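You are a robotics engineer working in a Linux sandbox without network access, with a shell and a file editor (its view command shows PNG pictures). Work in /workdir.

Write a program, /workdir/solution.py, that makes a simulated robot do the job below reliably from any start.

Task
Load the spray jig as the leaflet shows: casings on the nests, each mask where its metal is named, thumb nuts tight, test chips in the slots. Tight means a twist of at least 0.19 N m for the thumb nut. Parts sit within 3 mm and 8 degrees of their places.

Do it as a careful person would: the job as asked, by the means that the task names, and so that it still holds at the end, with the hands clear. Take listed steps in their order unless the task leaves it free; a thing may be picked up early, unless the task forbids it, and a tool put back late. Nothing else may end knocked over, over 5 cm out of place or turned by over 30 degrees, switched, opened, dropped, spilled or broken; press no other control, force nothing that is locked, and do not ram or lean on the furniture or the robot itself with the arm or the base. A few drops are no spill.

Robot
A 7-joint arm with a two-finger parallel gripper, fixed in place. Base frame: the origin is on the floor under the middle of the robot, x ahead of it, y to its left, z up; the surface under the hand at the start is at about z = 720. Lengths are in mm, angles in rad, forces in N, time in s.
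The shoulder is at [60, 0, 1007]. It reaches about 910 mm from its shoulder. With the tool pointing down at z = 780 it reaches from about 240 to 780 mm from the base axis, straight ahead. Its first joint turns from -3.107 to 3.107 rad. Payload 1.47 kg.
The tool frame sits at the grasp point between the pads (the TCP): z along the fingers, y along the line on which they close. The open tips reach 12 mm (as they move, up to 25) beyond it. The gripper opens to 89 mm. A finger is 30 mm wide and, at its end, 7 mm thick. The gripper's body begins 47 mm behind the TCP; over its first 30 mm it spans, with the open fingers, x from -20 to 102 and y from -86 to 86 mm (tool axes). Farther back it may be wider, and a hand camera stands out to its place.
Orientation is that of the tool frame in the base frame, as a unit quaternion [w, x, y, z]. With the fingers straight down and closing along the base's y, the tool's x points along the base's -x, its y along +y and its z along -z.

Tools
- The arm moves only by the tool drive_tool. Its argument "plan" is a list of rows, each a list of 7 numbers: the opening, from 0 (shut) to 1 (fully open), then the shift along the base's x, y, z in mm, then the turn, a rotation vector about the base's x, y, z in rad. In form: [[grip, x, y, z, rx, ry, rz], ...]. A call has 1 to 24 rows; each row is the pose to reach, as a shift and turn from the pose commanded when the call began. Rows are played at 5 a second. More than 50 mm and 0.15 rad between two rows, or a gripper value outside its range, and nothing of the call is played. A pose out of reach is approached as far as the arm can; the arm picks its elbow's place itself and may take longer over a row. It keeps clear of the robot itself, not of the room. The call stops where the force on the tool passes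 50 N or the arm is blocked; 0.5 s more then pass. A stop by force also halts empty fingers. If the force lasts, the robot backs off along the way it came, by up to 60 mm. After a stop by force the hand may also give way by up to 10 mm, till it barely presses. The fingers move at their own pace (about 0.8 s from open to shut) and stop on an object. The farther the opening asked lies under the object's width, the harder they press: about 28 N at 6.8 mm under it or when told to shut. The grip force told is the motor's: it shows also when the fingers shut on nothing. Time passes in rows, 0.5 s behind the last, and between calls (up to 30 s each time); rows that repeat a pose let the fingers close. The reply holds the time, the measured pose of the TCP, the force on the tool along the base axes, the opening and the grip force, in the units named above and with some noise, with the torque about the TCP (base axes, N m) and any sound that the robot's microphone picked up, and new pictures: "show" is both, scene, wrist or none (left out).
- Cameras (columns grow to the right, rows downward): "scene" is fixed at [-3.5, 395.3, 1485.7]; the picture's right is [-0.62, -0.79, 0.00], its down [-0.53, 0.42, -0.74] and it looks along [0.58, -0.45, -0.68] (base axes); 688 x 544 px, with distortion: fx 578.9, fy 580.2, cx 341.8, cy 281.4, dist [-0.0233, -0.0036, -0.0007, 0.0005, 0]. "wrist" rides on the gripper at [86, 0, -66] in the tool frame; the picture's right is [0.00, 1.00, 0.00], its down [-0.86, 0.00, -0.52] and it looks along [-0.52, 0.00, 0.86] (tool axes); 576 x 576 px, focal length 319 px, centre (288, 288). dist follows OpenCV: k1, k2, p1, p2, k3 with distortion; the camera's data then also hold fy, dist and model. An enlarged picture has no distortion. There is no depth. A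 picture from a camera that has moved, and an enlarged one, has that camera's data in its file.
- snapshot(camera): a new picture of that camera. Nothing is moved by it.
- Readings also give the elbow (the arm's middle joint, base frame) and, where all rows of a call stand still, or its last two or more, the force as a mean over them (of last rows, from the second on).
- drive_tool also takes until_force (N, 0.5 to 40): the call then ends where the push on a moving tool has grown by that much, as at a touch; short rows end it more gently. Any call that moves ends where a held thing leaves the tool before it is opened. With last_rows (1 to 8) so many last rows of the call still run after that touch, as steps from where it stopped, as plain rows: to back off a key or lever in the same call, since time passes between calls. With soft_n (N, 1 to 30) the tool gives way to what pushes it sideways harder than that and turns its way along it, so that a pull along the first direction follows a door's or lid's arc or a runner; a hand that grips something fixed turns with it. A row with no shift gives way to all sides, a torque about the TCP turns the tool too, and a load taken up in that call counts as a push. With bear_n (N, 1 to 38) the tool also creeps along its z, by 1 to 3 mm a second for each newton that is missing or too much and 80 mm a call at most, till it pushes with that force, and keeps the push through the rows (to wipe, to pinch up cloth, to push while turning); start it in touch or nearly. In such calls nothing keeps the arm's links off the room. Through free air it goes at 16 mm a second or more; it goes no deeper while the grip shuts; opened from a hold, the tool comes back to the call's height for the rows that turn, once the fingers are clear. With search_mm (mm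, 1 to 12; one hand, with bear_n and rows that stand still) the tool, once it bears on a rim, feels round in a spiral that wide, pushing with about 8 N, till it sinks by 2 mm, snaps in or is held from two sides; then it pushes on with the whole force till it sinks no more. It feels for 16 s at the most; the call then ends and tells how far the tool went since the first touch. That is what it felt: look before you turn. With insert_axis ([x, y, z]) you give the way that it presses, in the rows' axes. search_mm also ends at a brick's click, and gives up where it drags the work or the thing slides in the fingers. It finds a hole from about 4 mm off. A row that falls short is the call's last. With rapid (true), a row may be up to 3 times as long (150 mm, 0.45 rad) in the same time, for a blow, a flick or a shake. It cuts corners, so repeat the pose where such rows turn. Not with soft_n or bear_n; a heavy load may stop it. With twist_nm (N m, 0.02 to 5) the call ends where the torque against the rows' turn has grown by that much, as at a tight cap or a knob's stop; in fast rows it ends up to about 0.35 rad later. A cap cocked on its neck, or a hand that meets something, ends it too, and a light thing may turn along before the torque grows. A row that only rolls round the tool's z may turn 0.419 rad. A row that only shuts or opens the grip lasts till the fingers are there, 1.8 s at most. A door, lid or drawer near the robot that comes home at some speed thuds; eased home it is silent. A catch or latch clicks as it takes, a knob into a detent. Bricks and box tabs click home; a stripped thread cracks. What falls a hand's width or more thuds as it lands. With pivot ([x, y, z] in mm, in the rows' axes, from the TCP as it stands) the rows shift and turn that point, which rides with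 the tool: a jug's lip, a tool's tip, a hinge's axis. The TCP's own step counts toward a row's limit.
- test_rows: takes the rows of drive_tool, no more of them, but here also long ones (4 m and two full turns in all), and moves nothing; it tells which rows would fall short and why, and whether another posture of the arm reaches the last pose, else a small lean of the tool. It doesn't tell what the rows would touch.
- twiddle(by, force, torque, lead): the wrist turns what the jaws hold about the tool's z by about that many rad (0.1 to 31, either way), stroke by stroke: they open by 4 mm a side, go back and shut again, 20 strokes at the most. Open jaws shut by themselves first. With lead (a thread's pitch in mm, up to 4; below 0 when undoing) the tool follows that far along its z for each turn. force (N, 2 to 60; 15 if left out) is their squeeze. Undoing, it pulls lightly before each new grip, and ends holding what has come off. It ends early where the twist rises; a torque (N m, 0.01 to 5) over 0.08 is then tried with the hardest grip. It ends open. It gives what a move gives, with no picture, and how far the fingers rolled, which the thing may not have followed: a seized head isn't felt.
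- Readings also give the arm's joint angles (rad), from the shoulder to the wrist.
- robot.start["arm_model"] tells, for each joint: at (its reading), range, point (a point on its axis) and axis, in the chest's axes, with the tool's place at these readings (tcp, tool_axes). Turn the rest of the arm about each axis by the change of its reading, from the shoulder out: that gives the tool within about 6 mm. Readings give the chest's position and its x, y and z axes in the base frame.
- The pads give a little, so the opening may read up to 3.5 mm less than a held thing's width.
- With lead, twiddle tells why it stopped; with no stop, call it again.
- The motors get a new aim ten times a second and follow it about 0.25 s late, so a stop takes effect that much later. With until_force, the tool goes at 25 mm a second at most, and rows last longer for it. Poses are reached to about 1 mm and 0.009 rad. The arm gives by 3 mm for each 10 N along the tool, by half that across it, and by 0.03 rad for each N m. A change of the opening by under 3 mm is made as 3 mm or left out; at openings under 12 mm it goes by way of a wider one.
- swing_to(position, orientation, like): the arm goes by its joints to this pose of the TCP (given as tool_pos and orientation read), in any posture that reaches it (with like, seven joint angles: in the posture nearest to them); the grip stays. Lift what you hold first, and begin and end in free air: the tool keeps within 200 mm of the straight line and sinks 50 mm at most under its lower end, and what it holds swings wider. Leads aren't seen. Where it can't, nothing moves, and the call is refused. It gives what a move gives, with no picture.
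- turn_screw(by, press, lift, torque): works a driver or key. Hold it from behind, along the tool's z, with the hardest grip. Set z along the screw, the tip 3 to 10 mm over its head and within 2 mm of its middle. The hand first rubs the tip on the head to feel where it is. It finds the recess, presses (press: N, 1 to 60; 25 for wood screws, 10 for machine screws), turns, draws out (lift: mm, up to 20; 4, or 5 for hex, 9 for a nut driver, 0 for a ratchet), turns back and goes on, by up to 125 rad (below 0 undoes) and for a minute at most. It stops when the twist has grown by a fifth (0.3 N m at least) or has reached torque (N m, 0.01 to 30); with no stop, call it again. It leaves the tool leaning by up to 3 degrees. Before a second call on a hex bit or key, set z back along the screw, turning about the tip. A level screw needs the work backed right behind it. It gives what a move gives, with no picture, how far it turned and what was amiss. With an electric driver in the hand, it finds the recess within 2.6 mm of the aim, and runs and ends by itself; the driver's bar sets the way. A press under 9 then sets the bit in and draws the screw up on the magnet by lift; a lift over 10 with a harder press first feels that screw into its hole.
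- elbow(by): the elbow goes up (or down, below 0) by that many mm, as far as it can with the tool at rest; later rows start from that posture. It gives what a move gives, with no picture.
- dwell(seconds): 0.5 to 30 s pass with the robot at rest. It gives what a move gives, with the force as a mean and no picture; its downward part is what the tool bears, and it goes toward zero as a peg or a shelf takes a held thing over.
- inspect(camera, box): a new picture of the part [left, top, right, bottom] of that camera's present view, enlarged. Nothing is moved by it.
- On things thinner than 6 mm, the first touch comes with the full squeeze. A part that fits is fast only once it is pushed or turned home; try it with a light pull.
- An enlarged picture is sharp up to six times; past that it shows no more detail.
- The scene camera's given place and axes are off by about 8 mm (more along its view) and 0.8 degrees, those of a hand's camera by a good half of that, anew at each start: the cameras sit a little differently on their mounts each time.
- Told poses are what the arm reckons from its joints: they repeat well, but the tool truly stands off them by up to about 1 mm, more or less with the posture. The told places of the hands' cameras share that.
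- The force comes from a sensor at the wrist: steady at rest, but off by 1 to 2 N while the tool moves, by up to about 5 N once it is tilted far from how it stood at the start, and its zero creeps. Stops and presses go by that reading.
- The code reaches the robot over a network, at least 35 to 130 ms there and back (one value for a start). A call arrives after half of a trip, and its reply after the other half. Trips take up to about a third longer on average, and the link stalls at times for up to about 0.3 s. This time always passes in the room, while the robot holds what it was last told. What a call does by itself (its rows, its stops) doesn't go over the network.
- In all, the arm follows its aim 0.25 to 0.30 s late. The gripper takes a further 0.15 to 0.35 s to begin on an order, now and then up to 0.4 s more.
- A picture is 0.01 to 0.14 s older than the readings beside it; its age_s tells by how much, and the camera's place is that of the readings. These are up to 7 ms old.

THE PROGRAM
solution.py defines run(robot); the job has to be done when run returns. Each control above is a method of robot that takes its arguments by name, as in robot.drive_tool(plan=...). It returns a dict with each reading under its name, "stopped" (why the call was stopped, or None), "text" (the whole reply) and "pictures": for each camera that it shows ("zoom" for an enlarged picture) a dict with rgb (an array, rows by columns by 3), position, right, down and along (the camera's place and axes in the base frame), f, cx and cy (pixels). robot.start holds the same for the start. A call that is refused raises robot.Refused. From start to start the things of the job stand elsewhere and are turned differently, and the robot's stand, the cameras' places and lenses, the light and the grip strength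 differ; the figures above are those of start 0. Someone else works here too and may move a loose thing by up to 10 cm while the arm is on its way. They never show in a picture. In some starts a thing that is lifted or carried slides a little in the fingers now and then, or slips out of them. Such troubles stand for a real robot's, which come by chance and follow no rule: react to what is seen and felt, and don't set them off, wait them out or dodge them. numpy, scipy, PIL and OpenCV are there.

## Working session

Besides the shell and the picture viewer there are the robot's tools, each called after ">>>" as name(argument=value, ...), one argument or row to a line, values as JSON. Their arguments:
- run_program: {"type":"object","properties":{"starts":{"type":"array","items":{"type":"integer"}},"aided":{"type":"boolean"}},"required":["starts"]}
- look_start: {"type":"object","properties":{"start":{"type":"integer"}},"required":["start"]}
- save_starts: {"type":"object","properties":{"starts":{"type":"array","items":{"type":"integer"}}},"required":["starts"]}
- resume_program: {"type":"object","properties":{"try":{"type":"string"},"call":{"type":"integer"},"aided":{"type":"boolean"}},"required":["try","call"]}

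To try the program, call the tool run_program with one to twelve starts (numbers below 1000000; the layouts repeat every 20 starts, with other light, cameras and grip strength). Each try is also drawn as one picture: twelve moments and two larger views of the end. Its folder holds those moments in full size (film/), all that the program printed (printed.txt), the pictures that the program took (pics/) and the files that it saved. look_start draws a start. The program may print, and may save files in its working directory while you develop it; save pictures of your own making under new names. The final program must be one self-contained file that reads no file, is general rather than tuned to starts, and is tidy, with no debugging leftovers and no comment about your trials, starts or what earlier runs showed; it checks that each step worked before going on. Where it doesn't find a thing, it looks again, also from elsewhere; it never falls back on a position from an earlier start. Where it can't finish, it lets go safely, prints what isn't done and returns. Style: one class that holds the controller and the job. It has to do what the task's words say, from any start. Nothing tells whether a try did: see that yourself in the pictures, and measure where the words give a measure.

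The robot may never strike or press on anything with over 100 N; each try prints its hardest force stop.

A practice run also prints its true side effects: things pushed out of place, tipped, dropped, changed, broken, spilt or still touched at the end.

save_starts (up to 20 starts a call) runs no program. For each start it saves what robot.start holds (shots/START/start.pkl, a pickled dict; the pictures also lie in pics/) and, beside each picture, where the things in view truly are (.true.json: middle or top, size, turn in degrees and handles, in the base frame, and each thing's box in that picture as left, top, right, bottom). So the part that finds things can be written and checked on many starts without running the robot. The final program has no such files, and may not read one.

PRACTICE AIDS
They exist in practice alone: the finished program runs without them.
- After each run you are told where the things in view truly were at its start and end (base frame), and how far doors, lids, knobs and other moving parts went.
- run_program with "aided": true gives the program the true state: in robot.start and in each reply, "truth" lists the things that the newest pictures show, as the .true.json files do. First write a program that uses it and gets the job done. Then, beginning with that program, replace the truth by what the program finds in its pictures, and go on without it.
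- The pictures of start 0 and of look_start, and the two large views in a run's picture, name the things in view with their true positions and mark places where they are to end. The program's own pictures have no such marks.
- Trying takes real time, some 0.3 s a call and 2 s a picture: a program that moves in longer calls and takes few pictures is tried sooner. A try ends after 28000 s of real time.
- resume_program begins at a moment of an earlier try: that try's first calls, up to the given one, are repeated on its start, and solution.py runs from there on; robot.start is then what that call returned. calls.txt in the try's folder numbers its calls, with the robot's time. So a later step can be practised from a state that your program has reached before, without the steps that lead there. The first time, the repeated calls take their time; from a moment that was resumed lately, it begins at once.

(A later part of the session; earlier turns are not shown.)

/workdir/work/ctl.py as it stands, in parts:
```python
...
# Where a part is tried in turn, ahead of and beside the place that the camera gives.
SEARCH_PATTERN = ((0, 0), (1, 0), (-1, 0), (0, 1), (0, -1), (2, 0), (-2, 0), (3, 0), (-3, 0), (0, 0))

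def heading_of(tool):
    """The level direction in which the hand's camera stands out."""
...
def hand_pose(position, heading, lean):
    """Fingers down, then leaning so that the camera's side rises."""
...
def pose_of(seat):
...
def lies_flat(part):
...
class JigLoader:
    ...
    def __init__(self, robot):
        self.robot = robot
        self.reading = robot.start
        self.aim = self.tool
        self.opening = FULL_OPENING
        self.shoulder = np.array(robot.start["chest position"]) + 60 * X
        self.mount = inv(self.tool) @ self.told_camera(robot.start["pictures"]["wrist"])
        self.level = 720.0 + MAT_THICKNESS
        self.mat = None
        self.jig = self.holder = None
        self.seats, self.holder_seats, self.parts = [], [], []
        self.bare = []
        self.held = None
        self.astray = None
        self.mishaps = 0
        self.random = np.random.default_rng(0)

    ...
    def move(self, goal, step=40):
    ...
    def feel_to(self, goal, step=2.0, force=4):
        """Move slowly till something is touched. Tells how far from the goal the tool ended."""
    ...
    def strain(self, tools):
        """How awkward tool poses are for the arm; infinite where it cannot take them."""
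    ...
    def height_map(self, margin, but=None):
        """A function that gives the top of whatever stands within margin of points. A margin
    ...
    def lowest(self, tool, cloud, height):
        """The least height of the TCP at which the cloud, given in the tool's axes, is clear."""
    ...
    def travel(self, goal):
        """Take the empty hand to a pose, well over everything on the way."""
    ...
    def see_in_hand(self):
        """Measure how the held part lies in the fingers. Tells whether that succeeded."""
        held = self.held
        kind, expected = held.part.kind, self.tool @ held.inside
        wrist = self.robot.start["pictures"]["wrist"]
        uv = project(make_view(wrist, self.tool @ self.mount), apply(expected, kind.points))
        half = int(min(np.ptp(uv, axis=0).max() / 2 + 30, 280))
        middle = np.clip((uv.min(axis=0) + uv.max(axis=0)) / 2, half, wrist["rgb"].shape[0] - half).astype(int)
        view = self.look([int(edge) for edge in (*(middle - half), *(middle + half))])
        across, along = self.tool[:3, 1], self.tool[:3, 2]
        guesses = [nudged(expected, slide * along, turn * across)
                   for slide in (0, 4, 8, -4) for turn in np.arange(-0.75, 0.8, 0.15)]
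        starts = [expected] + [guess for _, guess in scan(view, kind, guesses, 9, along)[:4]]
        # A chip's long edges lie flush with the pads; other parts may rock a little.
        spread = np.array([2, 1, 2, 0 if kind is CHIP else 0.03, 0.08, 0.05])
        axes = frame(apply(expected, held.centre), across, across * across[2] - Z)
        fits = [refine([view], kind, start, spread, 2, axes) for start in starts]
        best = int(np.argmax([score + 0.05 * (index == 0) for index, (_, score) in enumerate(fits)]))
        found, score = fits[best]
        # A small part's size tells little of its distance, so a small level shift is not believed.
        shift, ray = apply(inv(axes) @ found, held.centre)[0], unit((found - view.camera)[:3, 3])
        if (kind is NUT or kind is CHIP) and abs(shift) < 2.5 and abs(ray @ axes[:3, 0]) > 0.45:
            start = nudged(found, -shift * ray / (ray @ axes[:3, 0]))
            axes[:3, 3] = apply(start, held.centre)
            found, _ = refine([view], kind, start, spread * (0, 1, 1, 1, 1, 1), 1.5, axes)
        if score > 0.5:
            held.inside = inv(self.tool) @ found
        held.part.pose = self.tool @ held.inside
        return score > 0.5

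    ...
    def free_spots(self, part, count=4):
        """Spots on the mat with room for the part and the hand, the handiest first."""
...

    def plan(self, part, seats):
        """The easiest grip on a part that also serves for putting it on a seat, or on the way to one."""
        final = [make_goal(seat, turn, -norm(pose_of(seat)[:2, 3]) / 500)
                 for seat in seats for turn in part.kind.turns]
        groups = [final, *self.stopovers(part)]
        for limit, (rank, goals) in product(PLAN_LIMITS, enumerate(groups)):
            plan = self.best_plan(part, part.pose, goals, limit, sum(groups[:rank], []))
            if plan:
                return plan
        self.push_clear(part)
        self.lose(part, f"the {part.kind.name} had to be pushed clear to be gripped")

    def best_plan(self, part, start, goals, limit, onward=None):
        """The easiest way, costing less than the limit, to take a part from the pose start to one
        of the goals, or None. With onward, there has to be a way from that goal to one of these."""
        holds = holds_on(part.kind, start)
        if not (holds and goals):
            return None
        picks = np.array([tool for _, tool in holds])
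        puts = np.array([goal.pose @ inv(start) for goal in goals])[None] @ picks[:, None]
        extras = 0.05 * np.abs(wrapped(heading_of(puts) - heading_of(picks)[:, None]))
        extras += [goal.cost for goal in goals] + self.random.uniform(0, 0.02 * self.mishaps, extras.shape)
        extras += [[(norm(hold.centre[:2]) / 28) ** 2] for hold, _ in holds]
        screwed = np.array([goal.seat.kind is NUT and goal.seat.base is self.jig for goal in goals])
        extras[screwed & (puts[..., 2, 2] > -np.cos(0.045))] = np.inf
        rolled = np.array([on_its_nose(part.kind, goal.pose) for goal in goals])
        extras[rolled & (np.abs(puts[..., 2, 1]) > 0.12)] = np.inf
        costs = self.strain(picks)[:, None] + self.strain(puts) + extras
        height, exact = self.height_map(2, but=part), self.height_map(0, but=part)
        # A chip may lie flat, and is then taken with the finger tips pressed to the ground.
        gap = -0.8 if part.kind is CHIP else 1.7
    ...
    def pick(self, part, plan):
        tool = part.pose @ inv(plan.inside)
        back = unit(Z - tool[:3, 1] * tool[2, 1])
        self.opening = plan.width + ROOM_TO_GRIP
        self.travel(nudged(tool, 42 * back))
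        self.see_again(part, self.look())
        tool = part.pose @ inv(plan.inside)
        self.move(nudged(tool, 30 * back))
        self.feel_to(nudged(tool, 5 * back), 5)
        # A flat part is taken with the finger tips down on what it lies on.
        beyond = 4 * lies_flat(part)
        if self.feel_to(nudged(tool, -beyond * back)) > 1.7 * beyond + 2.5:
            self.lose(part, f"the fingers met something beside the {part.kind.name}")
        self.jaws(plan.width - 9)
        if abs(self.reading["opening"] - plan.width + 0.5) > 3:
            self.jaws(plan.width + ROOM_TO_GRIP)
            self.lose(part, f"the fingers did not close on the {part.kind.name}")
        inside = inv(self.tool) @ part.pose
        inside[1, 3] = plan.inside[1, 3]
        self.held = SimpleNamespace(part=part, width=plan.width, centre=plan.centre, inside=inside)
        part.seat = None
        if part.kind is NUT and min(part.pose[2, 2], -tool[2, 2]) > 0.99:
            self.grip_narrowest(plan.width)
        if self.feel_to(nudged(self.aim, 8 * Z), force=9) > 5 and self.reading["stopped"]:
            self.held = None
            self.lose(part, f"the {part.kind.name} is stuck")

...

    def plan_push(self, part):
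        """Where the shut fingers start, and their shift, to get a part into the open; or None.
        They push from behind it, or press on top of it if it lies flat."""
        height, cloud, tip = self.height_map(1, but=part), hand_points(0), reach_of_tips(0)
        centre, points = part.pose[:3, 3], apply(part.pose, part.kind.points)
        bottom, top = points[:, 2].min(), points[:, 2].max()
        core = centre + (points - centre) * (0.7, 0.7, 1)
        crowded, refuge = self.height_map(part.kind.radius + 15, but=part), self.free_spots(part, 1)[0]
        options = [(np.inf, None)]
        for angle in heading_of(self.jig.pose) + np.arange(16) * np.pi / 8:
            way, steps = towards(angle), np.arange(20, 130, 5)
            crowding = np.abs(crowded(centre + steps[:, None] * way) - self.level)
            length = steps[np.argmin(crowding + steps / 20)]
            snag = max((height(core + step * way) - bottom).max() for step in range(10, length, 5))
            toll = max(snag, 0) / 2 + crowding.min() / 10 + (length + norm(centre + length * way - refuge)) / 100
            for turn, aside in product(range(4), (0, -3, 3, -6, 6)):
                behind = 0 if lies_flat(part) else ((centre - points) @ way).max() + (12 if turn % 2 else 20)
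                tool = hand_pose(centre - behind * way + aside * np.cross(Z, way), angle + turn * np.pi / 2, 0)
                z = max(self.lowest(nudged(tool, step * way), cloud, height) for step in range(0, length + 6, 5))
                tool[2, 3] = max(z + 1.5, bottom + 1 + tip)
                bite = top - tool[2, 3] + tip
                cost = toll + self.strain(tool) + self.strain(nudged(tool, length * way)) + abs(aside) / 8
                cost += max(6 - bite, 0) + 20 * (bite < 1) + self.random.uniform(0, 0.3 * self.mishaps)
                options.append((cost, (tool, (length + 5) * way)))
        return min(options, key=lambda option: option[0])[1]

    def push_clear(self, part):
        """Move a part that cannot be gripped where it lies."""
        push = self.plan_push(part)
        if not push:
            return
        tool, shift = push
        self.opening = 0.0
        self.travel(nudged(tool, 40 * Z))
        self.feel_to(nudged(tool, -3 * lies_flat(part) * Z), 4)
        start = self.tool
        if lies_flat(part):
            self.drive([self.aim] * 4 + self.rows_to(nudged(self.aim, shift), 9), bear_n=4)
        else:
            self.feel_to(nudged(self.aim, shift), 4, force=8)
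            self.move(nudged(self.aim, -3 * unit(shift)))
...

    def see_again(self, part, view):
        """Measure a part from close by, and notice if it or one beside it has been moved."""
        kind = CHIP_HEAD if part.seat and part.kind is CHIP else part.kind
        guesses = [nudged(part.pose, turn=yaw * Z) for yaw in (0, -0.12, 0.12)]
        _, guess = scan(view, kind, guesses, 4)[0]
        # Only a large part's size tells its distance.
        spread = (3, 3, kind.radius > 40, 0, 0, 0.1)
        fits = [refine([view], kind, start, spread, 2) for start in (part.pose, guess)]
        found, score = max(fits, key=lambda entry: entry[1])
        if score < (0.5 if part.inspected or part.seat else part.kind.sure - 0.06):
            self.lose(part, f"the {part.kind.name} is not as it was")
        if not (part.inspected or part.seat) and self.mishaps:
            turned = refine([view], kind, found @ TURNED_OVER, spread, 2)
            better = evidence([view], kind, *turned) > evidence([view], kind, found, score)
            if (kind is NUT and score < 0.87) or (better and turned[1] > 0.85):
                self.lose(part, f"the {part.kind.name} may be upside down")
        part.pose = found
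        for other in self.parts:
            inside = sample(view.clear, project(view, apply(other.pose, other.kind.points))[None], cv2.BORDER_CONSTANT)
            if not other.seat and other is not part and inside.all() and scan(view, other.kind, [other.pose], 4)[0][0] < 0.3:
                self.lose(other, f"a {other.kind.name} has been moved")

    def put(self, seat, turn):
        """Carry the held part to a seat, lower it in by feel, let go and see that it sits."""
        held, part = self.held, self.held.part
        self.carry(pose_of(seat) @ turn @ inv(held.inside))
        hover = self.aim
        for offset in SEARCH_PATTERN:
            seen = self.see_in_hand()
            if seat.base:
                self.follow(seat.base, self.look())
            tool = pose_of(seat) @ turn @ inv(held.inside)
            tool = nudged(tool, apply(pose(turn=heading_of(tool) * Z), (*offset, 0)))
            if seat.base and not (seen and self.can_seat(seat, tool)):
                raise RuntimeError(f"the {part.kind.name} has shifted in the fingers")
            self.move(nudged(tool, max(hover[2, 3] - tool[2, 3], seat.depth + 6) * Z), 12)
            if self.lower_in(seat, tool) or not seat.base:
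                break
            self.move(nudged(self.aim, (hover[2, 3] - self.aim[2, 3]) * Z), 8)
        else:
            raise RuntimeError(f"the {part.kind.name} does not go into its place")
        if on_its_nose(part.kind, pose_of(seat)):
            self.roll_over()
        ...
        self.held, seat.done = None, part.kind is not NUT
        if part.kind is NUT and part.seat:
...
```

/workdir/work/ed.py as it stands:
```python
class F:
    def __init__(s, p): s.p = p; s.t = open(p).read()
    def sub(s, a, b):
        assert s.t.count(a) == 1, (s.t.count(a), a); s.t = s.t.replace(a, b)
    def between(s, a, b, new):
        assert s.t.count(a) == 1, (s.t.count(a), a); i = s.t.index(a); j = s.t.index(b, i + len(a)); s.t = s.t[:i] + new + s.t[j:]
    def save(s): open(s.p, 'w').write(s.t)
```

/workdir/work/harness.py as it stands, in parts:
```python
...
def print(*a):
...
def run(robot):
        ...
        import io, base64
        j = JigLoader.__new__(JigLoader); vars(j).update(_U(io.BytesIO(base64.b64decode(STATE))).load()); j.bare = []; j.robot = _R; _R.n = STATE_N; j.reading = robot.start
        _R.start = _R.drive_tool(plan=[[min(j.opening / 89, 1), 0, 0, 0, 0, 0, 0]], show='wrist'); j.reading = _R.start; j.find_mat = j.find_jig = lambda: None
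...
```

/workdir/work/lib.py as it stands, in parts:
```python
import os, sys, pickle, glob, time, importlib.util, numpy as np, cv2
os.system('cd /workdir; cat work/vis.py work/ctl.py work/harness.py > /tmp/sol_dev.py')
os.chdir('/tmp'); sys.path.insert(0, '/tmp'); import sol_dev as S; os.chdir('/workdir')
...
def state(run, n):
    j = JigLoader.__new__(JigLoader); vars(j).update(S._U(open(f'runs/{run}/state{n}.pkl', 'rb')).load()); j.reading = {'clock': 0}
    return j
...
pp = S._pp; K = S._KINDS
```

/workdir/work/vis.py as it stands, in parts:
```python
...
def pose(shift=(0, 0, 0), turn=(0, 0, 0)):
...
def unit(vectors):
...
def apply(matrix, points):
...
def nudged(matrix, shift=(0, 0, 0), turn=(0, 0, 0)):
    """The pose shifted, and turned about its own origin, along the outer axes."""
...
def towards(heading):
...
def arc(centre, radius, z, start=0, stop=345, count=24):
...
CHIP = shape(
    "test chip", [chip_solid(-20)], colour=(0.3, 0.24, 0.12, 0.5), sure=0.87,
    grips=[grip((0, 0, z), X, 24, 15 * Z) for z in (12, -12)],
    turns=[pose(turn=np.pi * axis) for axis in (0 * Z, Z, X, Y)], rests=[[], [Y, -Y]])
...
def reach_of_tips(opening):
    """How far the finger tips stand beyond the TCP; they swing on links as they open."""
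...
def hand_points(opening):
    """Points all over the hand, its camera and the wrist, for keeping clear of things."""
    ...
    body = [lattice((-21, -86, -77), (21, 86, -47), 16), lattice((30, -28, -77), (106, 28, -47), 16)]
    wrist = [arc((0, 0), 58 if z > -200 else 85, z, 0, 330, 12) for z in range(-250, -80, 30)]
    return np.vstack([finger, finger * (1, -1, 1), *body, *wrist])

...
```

```bash
cd /workdir; python3 - <<'E'
import sys; sys.path.insert(0, 'work')
from ed import F
v = F('work/vis.py')
v.sub("wrist = [arc((0, 0), 58 if z > -200 else 85, z, 0, 330, 12) for z in range(-250, -80, 30)]", "wrist = [arc((0, 0), 58 if z > -200 else 85, z) for z in range(-250, -90, 15)]")
v.save()
c = F('work/ctl.py')
c.sub('''        # A chip's long edges lie flush with the pads; other parts may rock a little.
        spread = np.array([2, 1, 2, 0 if kind is CHIP else 0.03, 0.08, 0.05])
''', '''        spread = np.array([2, 1, 2, 0.03, 0.08, 0.015 if kind is CHIP else 0.05])
''')
c.sub("        self.bare = []\n", "        self.bare = []\n        self.tried = np.zeros((0, 4, 4))\n")
c.sub('''        extras += [goal.cost for goal in goals] + self.random.uniform(0, 0.02 * self.mishaps, extras.shape)
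''', '''        extras += [goal.cost for goal in goals] + self.staleness(picks)[:, None]
''')
c.sub('''    def plan(self, part, seats):''', '''    def staleness(self, tools):
        """A cost for tool poses in which a grip or a push has been tried before."""
        gaps = (tools[..., None, :, :] - self.tried) / (0.5, 0.5, 0.5, 20)
        return 0.5 * np.exp(-(gaps ** 2).sum(axis=(-2, -1))).sum(axis=-1) ** 2

    def plan(self, part, seats):''')
c.sub('''        tool = part.pose @ inv(plan.inside)
        self.move(nudged(tool, 30 * back))
''', '''        tool = part.pose @ inv(plan.inside)
        self.tried = np.append(self.tried, [nudged(tool, apply(part.pose, plan.centre) - tool[:3, 3])], axis=0)
        self.move(nudged(tool, 30 * back))
''')
c.between("    def plan_push(self, part):", "    def see_again(", '''    def plan_push(self, part):
        """Where the shut fingers start, and their shift, to push a part into the open; or None."""
        height, cloud, tip = self.height_map(1, but=part), hand_points(0), reach_of_tips(0)
        centre, points = part.pose[:3, 3], apply(part.pose, part.kind.points)
        body = apply(part.pose, part.kind.body) - centre
        bottom, top = points[:, 2].min(), points[:, 2].max()
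        core = centre + (points - centre) * (0.7, 0.7, 1)
        crowded, refuge = self.height_map(part.kind.radius + 15, but=part), self.free_spots(part, 1)[0]
        best, least = None, np.inf
        for angle in heading_of(self.jig.pose) + np.arange(16) * np.pi / 8:
            way, side, steps = towards(angle), towards(angle + np.pi / 2), np.arange(20, 130, 5)
            crowding = np.abs(crowded(centre + steps[:, None] * way) - self.level)
            length = steps[np.argmin(crowding + steps / 20)]
            snag = max((height(core + step * way) - bottom).max() for step in range(10, length, 5))
            toll = max(snag, 0) / 2 + crowding.min() / 10 + (length + norm(centre + length * way - refuge)) / 100
            for turn, aside in product(range(4), range(-30, 31, 3)):
                half_length, half_width = (7, 15) if turn % 2 else (15, 7)
                met = body[np.abs(body @ side - aside) < half_width - 2]
                if not len(met) or toll + abs(aside) / 8 > least:
                    continue
                behind = half_length + 5 - (met @ way).min()
                tool = hand_pose(centre - behind * way + aside * side, angle + turn * np.pi / 2, 0)
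                z = max(self.lowest(nudged(tool, step * way), cloud, height) for step in range(0, length + 6, 5))
                tool[2, 3] = max(z + 1.5, bottom + 1 + tip)
                bite = top - tool[2, 3] + tip
                cost = toll + self.strain(tool) + self.strain(nudged(tool, length * way)) + abs(aside) / 8
                cost += max(6 - bite, 0) + 20 * (bite < 0.5) + 3 * self.staleness(tool)
                if cost < least:
                    best, least = (tool, (length + 5) * way), cost
        return best

    def push_clear(self, part):
        """Move a part that cannot be gripped where it lies."""
        push = self.plan_push(part)
        if not push:
            return
        tool, shift = push
        self.tried = np.append(self.tried, [tool], axis=0)
        self.opening = 0.0
        self.travel(nudged(tool, 40 * Z))
        self.feel_to(nudged(tool, 5 * Z), 5)
        self.feel_to(nudged(tool, -5 * lies_flat(part) * Z))
        start = self.tool
        self.feel_to(nudged(self.aim, shift), 4, force=8)
        # It is sought part of the way along, as it may have been left behind.
        part.pose = nudged(part.pose, 0.65 * (self.tool - start)[:3, 3])
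        self.move(nudged(self.aim, Z - 3 * unit(shift)))

''')
c.sub('''        hover = self.aim
        for offset in SEARCH_PATTERN:''', '''        hover, correction = self.aim, np.zeros(3)
        for offset in SEARCH_PATTERN:''')
c.sub("tool = nudged(tool, apply(pose(turn=heading_of(tool) * Z), (*offset, 0)))", "tool = nudged(tool, apply(pose(correction, heading_of(tool) * Z), (*offset, 0)))")
c.sub('''                break
            self.move(nudged(self.aim, (hover[2, 3]''', '''                break
            if part.kind is CHIP:
                # The camera errs most along its line of sight. Where the rim was met tells how much.
                sight = (self.tool @ self.mount - pose_of(seat))[:3, 3]
                early = np.clip(self.tool[2, 3] - tool[2, 3] - seat.depth, -0.5, 3)
                correction = (correction + early * sight * (1, 1, 0) / sight[2]) / 2
            self.move(nudged(self.aim, (hover[2, 3]''')
c.sub("SEARCH_PATTERN = ((0, 0), (1, 0), (-1, 0), (0, 1), (0, -1), (2, 0), (-2, 0), (3, 0), (-3, 0), (0, 0))", "SEARCH_PATTERN = ((0, 0), (0, 0), (1, 0), (-1, 0), (0, 1), (0, -1), (2, 0), (-2, 0), (3, 0), (-3, 0))")
c.save()
h = F('work/harness.py')
h.sub("j.bare = []; j.robot = _R", "j.bare = []; j.tried = vars(j).get('tried', np.zeros((0, 4, 4))); j.robot = _R")
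h.save()
l = F('work/lib.py')
l.sub("j.reading = {'clock': 0}", "j.reading = {'clock': 0}; j.tried = vars(j).get('tried', np.zeros((0, 4, 4)))")
l.save()
E
cd work; python3 - <<'E' 2>&1 | grep -v Warn
from lib import *
for run, n in (('037_start125', 654), ('037_start123', 281), ('037_start125', 320)):
    ns = sorted(int(l.split()[1]) for l in open(f'runs/{run}/log.txt') if l.startswith('@') and 'transfer' in l); n = min(ns, key=lambda k: abs(k - n))
    j = state(run, n)
    part = [p for p in j.parts if p.kind is CHIP and not p.seat][0]
    for i in range(4):
        t = time.time(); tool, shift = j.plan_push(part); j.tried = np.append(j.tried, [tool], axis=0)
        print(run, n, pp(part.pose), pp(tool), shift.round(), '%.1fs' % (time.time() - t))
E
```

```text
037_start125 654 [ 593.6 -231.7  742.   -90.     0.    89.5] [ 563.7 -207.4  766.3  180.     0.    -0.2] [ -0. -70.   0.] 0.4s
037_start125 654 [ 593.6 -231.7  742.   -90.     0.    89.5] [ 563.7 -207.4  766.3  180.     0.    -0.2] [ -0. -70.   0.] 0.5s
037_start125 654 [ 593.6 -231.7  742.   -90.     0.    89.5] [ 563.7 -207.4  766.3  180.     0.    -0.2] [ -0. -70.   0.] 1.0s
037_start125 654 [ 593.6 -231.7  742.   -90.     0.    89.5] [ 556.9 -216.   766.3  180.     0.   -45.2] [ 67. -67.   0.] 0.9s
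037_start123 281 [ 618.3 -154.1  747.2  -90.5  -54.3  -89.8] [ 658.3 -148.2  762.6  180.     0.    -0.1] [-105.    0.    0.] 0.2s
037_start123 281 [ 618.3 -154.1  747.2  -90.5  -54.3  -89.8] [ 658.3 -148.2  762.6  180.     0.    -0.1] [-105.    0.    0.] 0.2s
037_start123 281 [ 618.3 -154.1  747.2  -90.5  -54.3  -89.8] [ 578.3 -148.1  762.6  180.     0.    -0.1] [115.  -0.   0.] 0.2s
037_start123 281 [ 618.3 -154.1  747.2  -90.5  -54.3  -89.8] [ 578.3 -148.1  762.6  180.     0.    -0.1] [115.  -0.   0.] 0.3s
037_start125 321 [ 590.1 -246.5  741.7  -90.     0.    90.1] [ 611.6 -268.4  765.9  180.     0.   -22.6] [-69.  29.   0.] 0.7s
037_start125 321 [ 590.1 -246.5  741.7  -90.     0.    90.1] [ 616.7 -273.8  765.9  180.     0.  -112.6] [-69.  29.   0.] 0.7s
037_start125 321 [ 590.1 -246.5  741.7  -90.     0.    90.1] [ 595.7 -268.3  765.9  180.     0.   -22.6] [-69.  29.   0.] 0.7s
037_start125 321 [ 590.1 -246.5  741.7  -90.     0.    90.1] [ 616.7 -273.8  765.9  180.     0.    67.4] [-69.  29.   0.] 0.7s
```

```bash
cd /workdir && ls && ls work && wc -l work/vis.py work/ctl.py && cat work/mk.sh work/res.sh work/h_lim.py work/ev.sh
```

```text
pics
runs
shots
solution.py
start0
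work
_state.py
_x.py
all.txt
ba.py
base.py
cal.pkl
col.py
crop.py
ctl.py
ctl_021.py
ctl_025.py
ctl_030.py
ctl_033.py
ctl_036.py
ed.py
ev.sh
exp1.py
exp10.py
exp11.py
exp2.py
exp3.py
exp4.py
exp5.py
exp6.py
exp7.py
exp8.py
exp9.py
exph.py
fitjig.py
fitparts.py
geo.py
h_drop.py
h_lim.py
h_none.py
h_one.py
h_piv.py
h_verify.py
harness.py
lib.py
m0.png
m1.png
m2.png
m3.png
m4.png
mk.sh
mont.py
off.py
rect.py
res.sh
show.py
t1.py
t10.py
t11.py
t12.py
t13.py
t14.py
t15.py
t16.py
t17.py
t18.py
t19.py
t2.py
t20.py
t21.py
t22.py
t23.py
t3.py
t4.py
t5.py
t6.py
t7.py
t8.out
t8.py
t9.py
top.png
v.png
v1.png
vis.py
vis_021.py
vis_025.py
vis_030.py
vis_033.py
vis_036.py
  457 work/vis.py
 1131 work/ctl.py
 1588 total
cd /workdir; cat work/vis.py work/ctl.py work/harness.py $1 > solution.py; python3 -c "
import os; os.chdir('/tmp'); import runpy; runpy.run_path('/workdir/solution.py')"
# usage: res.sh RUN CALL [extra]
cd /workdir; python3 -c "
import base64; print('STATE_N = $2\nSTATE =', repr(base64.b64encode(open('runs/$1/state$2.pkl','rb').read())))" > work/_state.py; [ -n "$3" ] && cat $3 >> work/_state.py; sh work/mk.sh work/_state.py
def HOOK(j):
    global MOST_MISHAPS
    j.mishaps = 0; MOST_MISHAPS = 7
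    put = j.put; n0 = sum(s.done for s in j.seats)
    def put2(seat, turn):
        put(seat, turn)
        if sum(s.done for s in j.seats) >= n0 + globals().get('STEPS', 1): raise KeyboardInterrupt
    def work(w=j.work):
        try: w()
        except KeyboardInterrupt: print('step done')
    j.put, j.work = put2, work
for d in "$@"; do echo "== $d"; grep -E "FORCED|##|roll_over|push_clear|SHORT|STOP|swing|set_aside|REFUSED|identify.*None|plan.*c [2-9]|lower_in False" runs/$d/log.txt | sed 's/  */ /g; s/Trying again: //' | cut -c1-${W:-190}; done
```

```bash
cd /workdir && cat work/vis.py
```

```text
"""Load the spray jig in the leaflet's order: casings, masks, thumb nuts, test chips.

Things are found by matching their outlines in the hand camera's pictures. Poses are
4 x 4 matrices; lengths are in mm, angles in rad.
"""
from contextlib import suppress
from functools import lru_cache
from itertools import permutations, product
from types import SimpleNamespace

import cv2
import numpy as np
from numpy.linalg import inv, norm
from scipy.spatial import KDTree
from scipy.spatial.transform import Rotation

X, Y, Z = np.eye(3)


# ---------------------------------------------------------------- geometry

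def pose(shift=(0, 0, 0), turn=(0, 0, 0)):
    matrix = np.eye(4)
    matrix[:3, :3] = cv2.Rodrigues(np.array(turn, float))[0]
    matrix[:3, 3] = shift
    return matrix


def frame(origin, y, z):
    """The pose whose z axis lies along z and whose y axis is nearest to y."""
    z = unit(z)
    x = unit(np.cross(y, z))
    matrix = pose(origin)
    matrix[:3, :3] = np.column_stack([x, np.cross(z, x), z])
    return matrix


def unit(vectors):
    return vectors / (norm(vectors, axis=-1, keepdims=True) + 1e-12)


def apply(matrix, points):
    return np.asarray(points, float) @ matrix[:3, :3].T + matrix[:3, 3]


def turn_of(matrix):
    return Rotation.from_matrix(matrix[:3, :3]).as_rotvec()


def nudged(matrix, shift=(0, 0, 0), turn=(0, 0, 0)):
    """The pose shifted, and turned about its own origin, along the outer axes."""
    result = pose(turn=turn) @ matrix
    result[:3, 3] = matrix[:3, 3] + shift
    return result


def towards(heading):
    return np.array([np.cos(heading), np.sin(heading), 0])


def arc(centre, radius, z, start=0, stop=345, count=24):
    angles = np.radians(np.linspace(start, stop, count))
    return np.column_stack([centre[0] + radius * np.cos(angles),
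                            centre[1] + radius * np.sin(angles), np.full(count, z)])


def rectangle(centre, half_x, half_y, z):
    signs = ((1, 1), (-1, 1), (-1, -1), (1, -1))
    return np.array([[centre[0] + i * half_x, centre[1] + j * half_y, z] for i, j in signs], float)


def block(centre, half_x, half_y, bottom, top):
    return np.vstack([rectangle(centre, half_x, half_y, z) for z in (bottom, top)])


def lattice(low, high, spacing):
    """Points that fill the box between two corners."""
    sides = [np.linspace(a, b, int(np.ceil((b - a) / spacing)) + 1) for a, b in zip(low, high)]
    return np.array(list(product(*sides)))


def wrapped(angle):
    return (angle + np.pi) % (2 * np.pi) - np.pi


# ---------------------------------------------------------------- the things

def shape(name, solids, marks=(), shown=0.6, sure=0.82, **traits):
    """Convex solids, and marks: loops on them, each with the side from which it shows. A full
    score needs the share shown of its outline in sight; lying in the open, it scores over sure."""
    points = np.vstack(solids)
    return SimpleNamespace(name=name, solids=solids, marks=marks, shown=shown, sure=sure, points=points,
                           body=lattice(points.min(axis=0), points.max(axis=0), 9),
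                           radius=norm(points, axis=1).max(), **traits)


def grip(centre, axis, width, wall):
    """The jaws close on centre along the axis; the vector wall spans what the pads can hold."""
    return SimpleNamespace(centre=np.array(centre, float), axis=axis, width=width, length=norm(wall),
                           wall=centre + np.linspace(-0.5, 0.5, 21)[:, None] * wall)


def casing_ring(inset, z):
    return np.vstack([arc((13.5, 0), 4 - inset, z, -60, 60, 7),
                      arc((-8.5, 7), 9 - inset, z, 60, 180, 7),
                      arc((-8.5, -7), 9 - inset, z, 180, 300, 7)])


def mask_shape(metal, colour):
    marks = [(rectangle((0, 0), 51.7, 26.85, 11), Z), (arc((0, 0), 3.6, 11), Z),
             (rectangle((0, 0), 49.5, 24.5, -11), -Z)]
    grips = [grip((x, 0, 2), Y, 54, 17 * Z) for x in (0, -20, 20, -38, 38)]
    grips += [grip((x, y, 0), Z, 22, 15 * Y) for x in (0, -30, 30) for y in (-19, 19)]
    return shape(metal + " mask", [block((0, 0), 51.7, 26.85, -11, 11)], marks, colour=colour,
                 sure=0.68, grips=grips, turns=spins(2), rests=[[-Z], [X, -X], [Z]])


def chip_solid(bottom):
    """A chip, from the height bottom up; its edges are bevelled."""
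    return np.vstack([block((0, 0), 11.4, 0.9, bottom, 20), block((0, 0), 12, 0.9, bottom + 0.6, 19.4),
                      block((0, 0), 11.4, 1.5, bottom + 0.6, 19.4)])


def tipped(angle, heading):
    """The direction that faces the ground when a thing is tipped so far towards a heading."""
    return np.sin(angle) * towards(heading) - np.cos(angle) * Z


def spins(count):
    return [pose(turn=2 * np.pi * i / count * Z) for i in range(count)]


# colour: logs of the brightness, of red to green and of blue to green, each against the mat's,
# and how far the brightness may stray. turns: those that leave the part looking the same.
# rests: the directions that may face the ground when it is set down, in groups from those that
# leave it upright to those that leave it upside down. Let go aslant, a part settles by itself.
CASING = shape(
    "casing",
    [np.vstack([casing_ring(*level) for level in ((0, -7.5), (0, 3.35), (1, 6.25), (3.3, 7.5))])],
    [(casing_ring(inset, -7.5), -Z) for inset in (0, 2.3)], colour=(0.45, 0.25, 0.12, 0.3),
    grips=[grip((-5.5, 1.8 * side, -2), towards(-side * np.pi / 3), 30.1, 10 * Z) for side in (1, -1)]
    + [grip((0.3, -4.8 * side, -2), towards(side * np.pi / 6), 35.5, 7 * Z) for side in (1, -1)]
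    + [grip((-8.5, 0, -2), Y, 32, 8 * Z)],
    turns=spins(1), rests=[[-Z, tipped(2.02, 0), *(tipped(0.5, i * np.pi / 3) for i in (-1, 1, 3))], [Z]])
MASKS = [mask_shape("copper", (0, 0.67, -0.17, 0.8)), mask_shape("brass", (0.1, 0.35, -0.45, 0.8)),
         mask_shape("steel", (0.1, 0.22, 0.13, 0.8))]
NUT = shape(
    "thumb nut",
    [np.vstack([arc((0, 0), *level) for level in ((8, -8), (12.35, -3), (12.35, 7), (11.9, 8))])],
    [(arc((0, 0), radius, z), np.sign(z) * Z)
     for radius, z in ((3.3, 8), (11.9, 8), (3.3, -8), (7.8, -8), (11.9, -3))],
    colour=(-1.0, 0.24, 0.14, 0.5), sure=0.74,
    grips=[grip((0, 0, 2), towards(heading), 26, 10 * Z) for heading in np.arange(12) * np.pi / 12],
    turns=spins(24), rests=[[-Z, *(tipped(0.45, i * np.pi / 4) for i in range(8))],
                            [tipped(1.85, i * np.pi / 4) for i in range(8)], [Z]])
CHIP = shape(
    "test chip", [chip_solid(-20)], colour=(0.3, 0.24, 0.12, 0.5), sure=0.87,
    grips=[grip((0, 0, z), X, 24, 15 * Z) for z in (12, -12)],
    turns=[pose(turn=np.pi * axis) for axis in (0 * Z, Z, X, Y)], rests=[[], [Y, -Y]])
CHIP_HEAD = shape("test chip", [chip_solid(-5.5)])
HOLDER = shape("chip holder", [block((0, 0), 50, 12, -9, 9)], [(rectangle((0, 0), 50, 12, 9), Z)],
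               colour=(0.4, 0.27, 0.09, 0.35), turns=spins(2))
STAGES = ("casing", "mask", "nut", "chip")

STATIONS = (-85, 0, 85)
SLOTS = (-137.2, 137.2)
LABEL_X = -60.15


def jig_shape():
    """The jig stands on the mat, its origin under the middle stud and its y along the row."""
    solids, marks = [block((-4.8, 0), 62, 149, 0, 10.2)], []
    for y in STATIONS:
        solids.append(block((0, y), 49.2, 24.2, 10.2, 13.1))
        corner = arc((19.55, 6.95), 5.3, 24.5, 60, 180, 7)
        nest = np.vstack([(42, 0, 24.5), corner, corner[::-1] * (1, -1, 1)])
        marks += [nest * (side, 1, 1) + y * Y for side in (1, -1)]
        marks += [rectangle((LABEL_X, y), 6.3, 25.2, 10.2), arc((0, y), 2.25, 39)]
    for y in SLOTS:
        marks += [rectangle((0, y), 18, 8, 25.7), rectangle((0, y), 12.26, 1.63, 25.7)]
    return shape("jig", solids, [(loop, Z) for loop in marks], shown=0.2)


JIG = jig_shape()


def reach_of_tips(opening):
    """How far the finger tips stand beyond the TCP; they swing on links as they open."""
    return np.sqrt(55 ** 2 - (opening / 2 - 9) ** 2) - 30.04


def finger_sections(opening):
    """A finger's thickness from its tip to the palm, as (z, thickness) in the tool's axes."""
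    tip = reach_of_tips(opening)
    return (tip, 7), (tip - 7, 11.5), (tip - 32, 13), (tip - 44, 26), (-47, 55 - opening / 6.4)


def hand_solids(opening):
    """The fingers and the palm, as far as they block the camera's view."""
    finger = np.vstack([rectangle((0, (opening + thick) / 2), 15, thick / 2, z)
                        for z, thick in finger_sections(opening)])
    links = [finger[first:first + 8] * (1, side, 1) for side in (1, -1) for first in (0, 4, 8, 12)]
    return links + [rectangle((0, 0), 32, 40, -47)]


@lru_cache(None)
def hand_points(opening):
    """Points all over the hand, its camera and the wrist, for keeping clear of things."""
    levels, thicknesses = np.array(finger_sections(opening))[::-1].T
    finger = np.vstack([
        lattice((-15, opening / 2, z), (15, opening / 2 + np.interp(z, levels, thicknesses), z), spacing)
        for z, spacing in zip(levels[-1] - (0, 3, 7, 18, 32, 44, 56), (4, 4, 4, 5, 6, 8, 10))])
    body = [lattice((-21, -86, -77), (21, 86, -47), 16), lattice((30, -28, -77), (106, 28, -47), 16)]
    wrist = [arc((0, 0), 58 if z > -200 else 85, z) for z in range(-250, -90, 15)]
    return np.vstack([finger, finger * (1, -1, 1), *body, *wrist])


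def resting(kind, down, yaw, spot):
    """The pose of a thing that stands on the spot with its direction down facing the ground."""
    matrix = pose(turn=yaw * Z) @ frame((0, 0, 0), Y if abs(down[1]) < 0.8 else Z, -down).T
    return nudged(matrix, spot - apply(matrix, kind.points)[:, 2].min() * Z)


def yaws(kind, step=0.175):
    """Headings that together show every look of a thing that stands upright."""
    return [0] if kind is NUT else np.arange(0, 2 * np.pi / min(len(kind.turns), 2), step)


def all_ways(kind, spot):
    """Poses of a thing on the spot, lying every which way."""
    downs = [-Z, Z] + [down for z in np.sin(np.arange(-3, 4) * np.pi / 8)
                       for down in arc((0, 0), np.sqrt(1 - z * z), z, 0, 330, 12)[:1 if kind is NUT else None]]
    return [resting(kind, down, yaw, spot) for down in downs for yaw in np.arange(24) * np.pi / 12]


def misfit(kind, actual, wanted):
    """How far apart two poses of a thing are: the distance, and the least turn between them."""
    if kind is NUT:
        turn = np.arccos(np.clip(actual[:3, 2] @ wanted[:3, 2], -1, 1))
    else:
        turn = min(norm(turn_of(inv(wanted @ same) @ actual)) for same in kind.turns)
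    return norm(actual[:3, 3] - wanted[:3, 3]), turn


# ---------------------------------------------------------------- pictures

def make_view(picture, camera):
    rgb = cv2.GaussianBlur(picture["rgb"].astype(np.float32), (0, 0), 0.8)
    red, green, blue = cv2.split(rgb)
    tones = np.dstack([0.3 * red + 0.59 * green + 0.11 * blue, 2.5 * (red - green), 2 * (blue - green)])
    return SimpleNamespace(rgb=rgb, tones=tones, camera=camera, f=picture["f"],
                           centre=np.array([picture["cx"], picture["cy"]]) - 0.5,
                           clear=np.ones(rgb.shape[:2], np.uint8), ground=None)


def pixels(view, points):
    """Where points given in the camera's axes show."""
    return view.f * points[..., :2] / np.maximum(points[..., 2:], 1) + view.centre


def project(view, points):
    return pixels(view, apply(inv(view.camera), points))


def onto_level(view, uv, z):
    """The points at height z that these pixels show."""
    uv = np.atleast_2d(uv)
    rays = np.column_stack([(uv - view.centre) / view.f, np.ones(len(uv))]) @ view.camera[:3, :3].T
    return view.camera[:3, 3] + rays * (z - view.camera[2, 3]) / rays[:, 2:]


def sample(image, uv, border=cv2.BORDER_REPLICATE):
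    return cv2.remap(image, uv.astype(np.float32), None, cv2.INTER_LINEAR, borderMode=border)


def covered(view, solids, margin=0):
    """The pixels that these convex solids (base frame) cover."""
    image = np.zeros(view.clear.shape, np.uint8)
    for solid in solids:
        uv = np.clip(project(view, solid), -4000, 4000).round().astype(np.int32)
        cv2.fillConvexPoly(image, cv2.convexHull(uv), 1)
    return cv2.dilate(image, np.ones((2 * margin + 1,) * 2, np.uint8)) > 0


def without(view, solids):
    """The same view, blind to where these solids show."""
    return SimpleNamespace(**{**vars(view), "clear": view.clear * ~covered(view, solids, 3)})


def in_sight(view, points):
    """Which points (base frame) are neither under nor behind the view's ground, a height map."""
    rays = points + unit(view.camera[:3, 3] - points) * np.arange(3, 50, 4)[:, None, None]
    return (rays[..., 2] > view.ground(rays)).all(axis=0)


def greens(view):
    red, green, blue = cv2.split(view.rgb)
    return (green ** 2 > 1.25 * red * blue) & (green > 1.05 * red + 2) & (green < 1.8 * red) & (green > blue)


def colours(view):
    """Each pixel's colour against the mat's, which takes out the light and the camera's cast."""
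    if not hasattr(view, "colours"):
        logs = np.log(view.rgb + 2)
        mat = greens(view)
        logs -= np.median(logs[mat] if mat.any() else logs[0], axis=0)
        view.colours = np.dstack([logs[..., 1], logs[..., 0] - logs[..., 1], logs[..., 2] - logs[..., 1]])
    return view.colours


def colour_gap(colour, wanted):
    return norm((colour - np.array(wanted[:3], np.float32)) / (wanted[3], 0.11, 0.11), axis=-1)


def colour_of(view, solids):
    inside = covered(view, solids) & (view.clear > 0)
    return np.median(colours(view)[inside], axis=0) if inside.any() else np.zeros(3)


def outline(kind, eye, spacing):
    """Points and tangents along the edges of a thing, seen from eye (in the thing's axes)."""
    gaze = unit(-eye)
    across = unit(np.cross(gaze, (0.31, 0.95, 0.04)))
    basis = np.column_stack([across, np.cross(gaze, across), gaze])
    loops = [loop for loop, side in kind.marks if unit(eye - loop[0]) @ side > 0.3]
    for solid in kind.solids:
        seen = (solid - eye) @ basis
        flat = (1000 * seen[:, :2] / seen[:, 2:]).astype(np.float32)
        loops.append(solid[cv2.convexHull(flat, returnPoints=False)[:, 0]])
    starts = np.vstack(loops)
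    runs = np.vstack([np.roll(loop, -1, axis=0) for loop in loops]) - starts
    lengths = norm(runs @ basis[:, :2], axis=1) + 1e-9
    ends = np.cumsum(lengths)
    steps = np.arange(min(spacing, ends[-1]) / 2, ends[-1], spacing)
    edge = np.searchsorted(ends, steps)
    share = 1 - (ends[edge] - steps) / lengths[edge]
    return starts[edge] + runs[edge] * share[:, None], unit(runs[edge])


def find_edges(view, uv, along, reach):
    """Look across each outline point for the nearest clear edge: offset in pixels, contrast."""
    across = along[:, ::-1] * (-1, 1)
    steps = np.arange(-np.ceil(reach) - 1.5, np.ceil(reach) + 1.6, 0.5)
    grid = uv[:, None] + across[:, None] * steps[:, None]
    profile = sum(sample(view.tones, grid + side * along[:, None]) for side in (-1.5, 0, 1.5)) / 3
    slope = norm(profile[:, 2:] - profile[:, :-2], axis=2)
    left, middle, right, steps = slope[:, :-2], slope[:, 1:-1], slope[:, 2:], steps[2:-2]
    contrast = middle / (profile[:, 2:-2, 0] + 25)
    merit = np.sqrt(contrast) * (middle > left) * (middle >= right) * np.exp(-0.7 * (steps / reach) ** 2)
    best = np.arange(len(uv)), merit.argmax(axis=1)
    bend = np.minimum(left[best] - 2 * middle[best] + right[best], -1e-6)
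    offset = steps[best[1]] + np.clip(0.25 * (left[best] - right[best]) / bend, -0.25, 0.25)
    return offset, contrast[best] * (merit[best] > 0)


def observe(view, kind, placed, reach):
    """Pair the outline of a thing (pose in the camera's axes) with edges up to reach mm away."""
    points, tangents = outline(kind, inv(placed)[:3, 3], np.clip(kind.radius / 18, 1.2, 3))
    seen = apply(placed, points)
    uv = pixels(view, seen)
    along = unit(pixels(view, apply(placed, points + 0.1 * tangents)) - uv)
    pixel = max(np.median(seen[:, 2]), 30) / view.f
    offset, contrast = find_edges(view, uv, along, max(1.5, reach / pixel))
    across = along[:, ::-1] * (-1, 1)
    clear = sample(view.clear, uv[None], cv2.BORDER_CONSTANT)[0] > 0
    if view.ground:
        clear &= in_sight(view, apply(view.camera, seen))
    return SimpleNamespace(points=points, across=across, uv=uv + across * offset[:, None], pixel=pixel,
                           gap=offset * pixel, clear=clear,
                           weight=clear * np.clip(contrast / 0.03 - 0.6, 0, 1))


def adjust(views, kind, placing, spread, reach):
    """Find the values, each about 0 +- spread, with which placing(index, values) lays the
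    outline on the edges in the views. Also gives the share of the outline that is borne out."""
    spread = np.array(spread, float)
    free = np.flatnonzero(spread)
    values = np.zeros(len(spread))
    for span in np.geomspace(reach, 0.6, 6):
        found = [observe(view, kind, placing(i, values), span) for i, view in enumerate(views)]

        def gaps(trial):
            return np.concatenate([
                ((pixels(view, apply(placing(i, trial), seen.points)) - seen.uv) * seen.across).sum(axis=1)
                * seen.pixel for i, (view, seen) in enumerate(zip(views, found))])

        gap = gaps(values)
        slopes = np.column_stack([gaps(values + step) - gap for step in np.diag(spread / 1000)[free]]) * 1000
        trust = np.concatenate([seen.weight / (0.1 + 0.5 * seen.pixel) ** 2 for seen in found])
        change = np.zeros(len(free))
        for _ in range(4):
            weighted = slopes.T * (trust / (1 + ((gap + slopes @ change) / (0.35 * span)) ** 2))
            change = -np.linalg.solve(weighted @ slopes + np.eye(len(free)),
                                      weighted @ gap + values[free] / spread[free])
        values[free] += change * spread[free]
    found = [observe(view, kind, placing(i, values), 0.6) for i, view in enumerate(views)]
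    agreed = sum((seen.weight * np.exp(-(seen.gap / (0.6 + 0.7 * seen.pixel)) ** 4)).sum() for seen in found)
    return values, agreed / sum(max(seen.clear.sum(), kind.shown * len(seen.clear)) for seen in found)


def refine(views, kind, start, spread, reach=2.5, axes=None):
    """The best pose near start, and its score. The spread holds three shifts along and three
    turns about the axes, which are the base's, through the thing, if none are given."""
    inverses = [inv(view.camera) for view in views]
    axes = pose(start[:3, 3]) if axes is None else axes
    within = inv(axes) @ start

    def moved(values):
        return axes @ pose(values[:3], values[3:]) @ within

    values, score = adjust(views, kind, lambda i, values: inverses[i] @ moved(values), spread, reach)
    return moved(values), score


def evidence(views, kind, placed, score):
    """How much speaks for a pose with this score: more, the more edges it accounts for."""
    edges = sum(len(outline(kind, apply(inv(placed), view.camera[:3, 3]), 2)[0]) for view in views)
    return (score - 0.67) * edges


def scan(view, kind, guesses, reach, normal=Z):
    """Slide each of the guessed poses, which lie close together, by up to reach across the
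    view. Gives (score, pose), best first; the poses stay in their planes about the normal."""
    eye, middle = view.camera[:3, 3], guesses[0][:3, 3]
    gaze = frame(eye, view.camera[:3, 1], middle - eye)
    pixel = min(kind.radius / 17, 3.5)
    focal = norm(middle - eye) / pixel
    slide, body = int(reach / pixel) + 1, int(1.2 * kind.radius / pixel) + 2
    size = 2 * (slide + body) + 1
    fine = int(np.clip(np.ceil(view.f / focal), 1, 6))
    steps = ((np.arange(size * fine) + 0.5) / fine - size / 2) / focal
    rays = np.dstack([*np.meshgrid(steps, steps), np.ones((size * fine,) * 2)])
    uv = pixels(view, 1000 * rays @ (inv(view.camera) @ gaze)[:3, :3].T)
    patch = cv2.resize(sample(view.tones, uv), (size, size), interpolation=cv2.INTER_AREA)
    clear = sample(view.clear, uv[fine // 2::fine, fine // 2::fine], cv2.BORDER_CONSTANT) > 0

    slope = cv2.Sobel(patch, -1, 1, 0) + 1j * cv2.Sobel(patch, -1, 0, 1)
    edge = (slope ** 2).sum(axis=2) / (8 * (patch[..., 0] + 25)) ** 2
    edge /= np.abs(edge) + 0.035 ** 2
    ways = np.exp(-2j * np.pi * np.arange(12) / 12)[:, None, None]
    merit = np.where(clear, np.clip((edge * ways).real * 1.5 - 0.4, 0, 1), 0.3).astype(np.float32)
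    windows = np.lib.stride_tricks.sliding_window_view(merit, (2 * slide + 1,) * 2, axis=(1, 2))

    results, to_gaze = [], inv(gaze)
    for guess in guesses:
        points, tangents = outline(kind, apply(inv(guess), eye), 2 * pixel)
        here, ahead = (seen[:, :2] / seen[:, 2:] * focal for seen in
                       (apply(to_gaze @ guess, points + step * tangents) for step in (0, 0.1)))
        way = np.round(np.arctan2(*(ahead - here).T[::-1]) * 12 / np.pi + 6).astype(int) % 12
        column, row = np.clip(here.round().astype(int) + body, 0, 2 * body).T
        scores = windows[way, row, column].mean(axis=0)
        row, column = np.unravel_index(scores.argmax(), scores.shape)
        ray = apply(to_gaze, guess[:3, 3])
        ray = gaze[:3, :3] @ (ray / ray[2] + np.array([column - slide, row - slide, 0]) / focal)
        place = eye + ray * ((guess[:3, 3] - eye) @ normal) / (ray @ normal)
        results.append((scores.max(), nudged(guess, place - guess[:3, 3])))
    return sorted(results, key=lambda result: -result[0])
```

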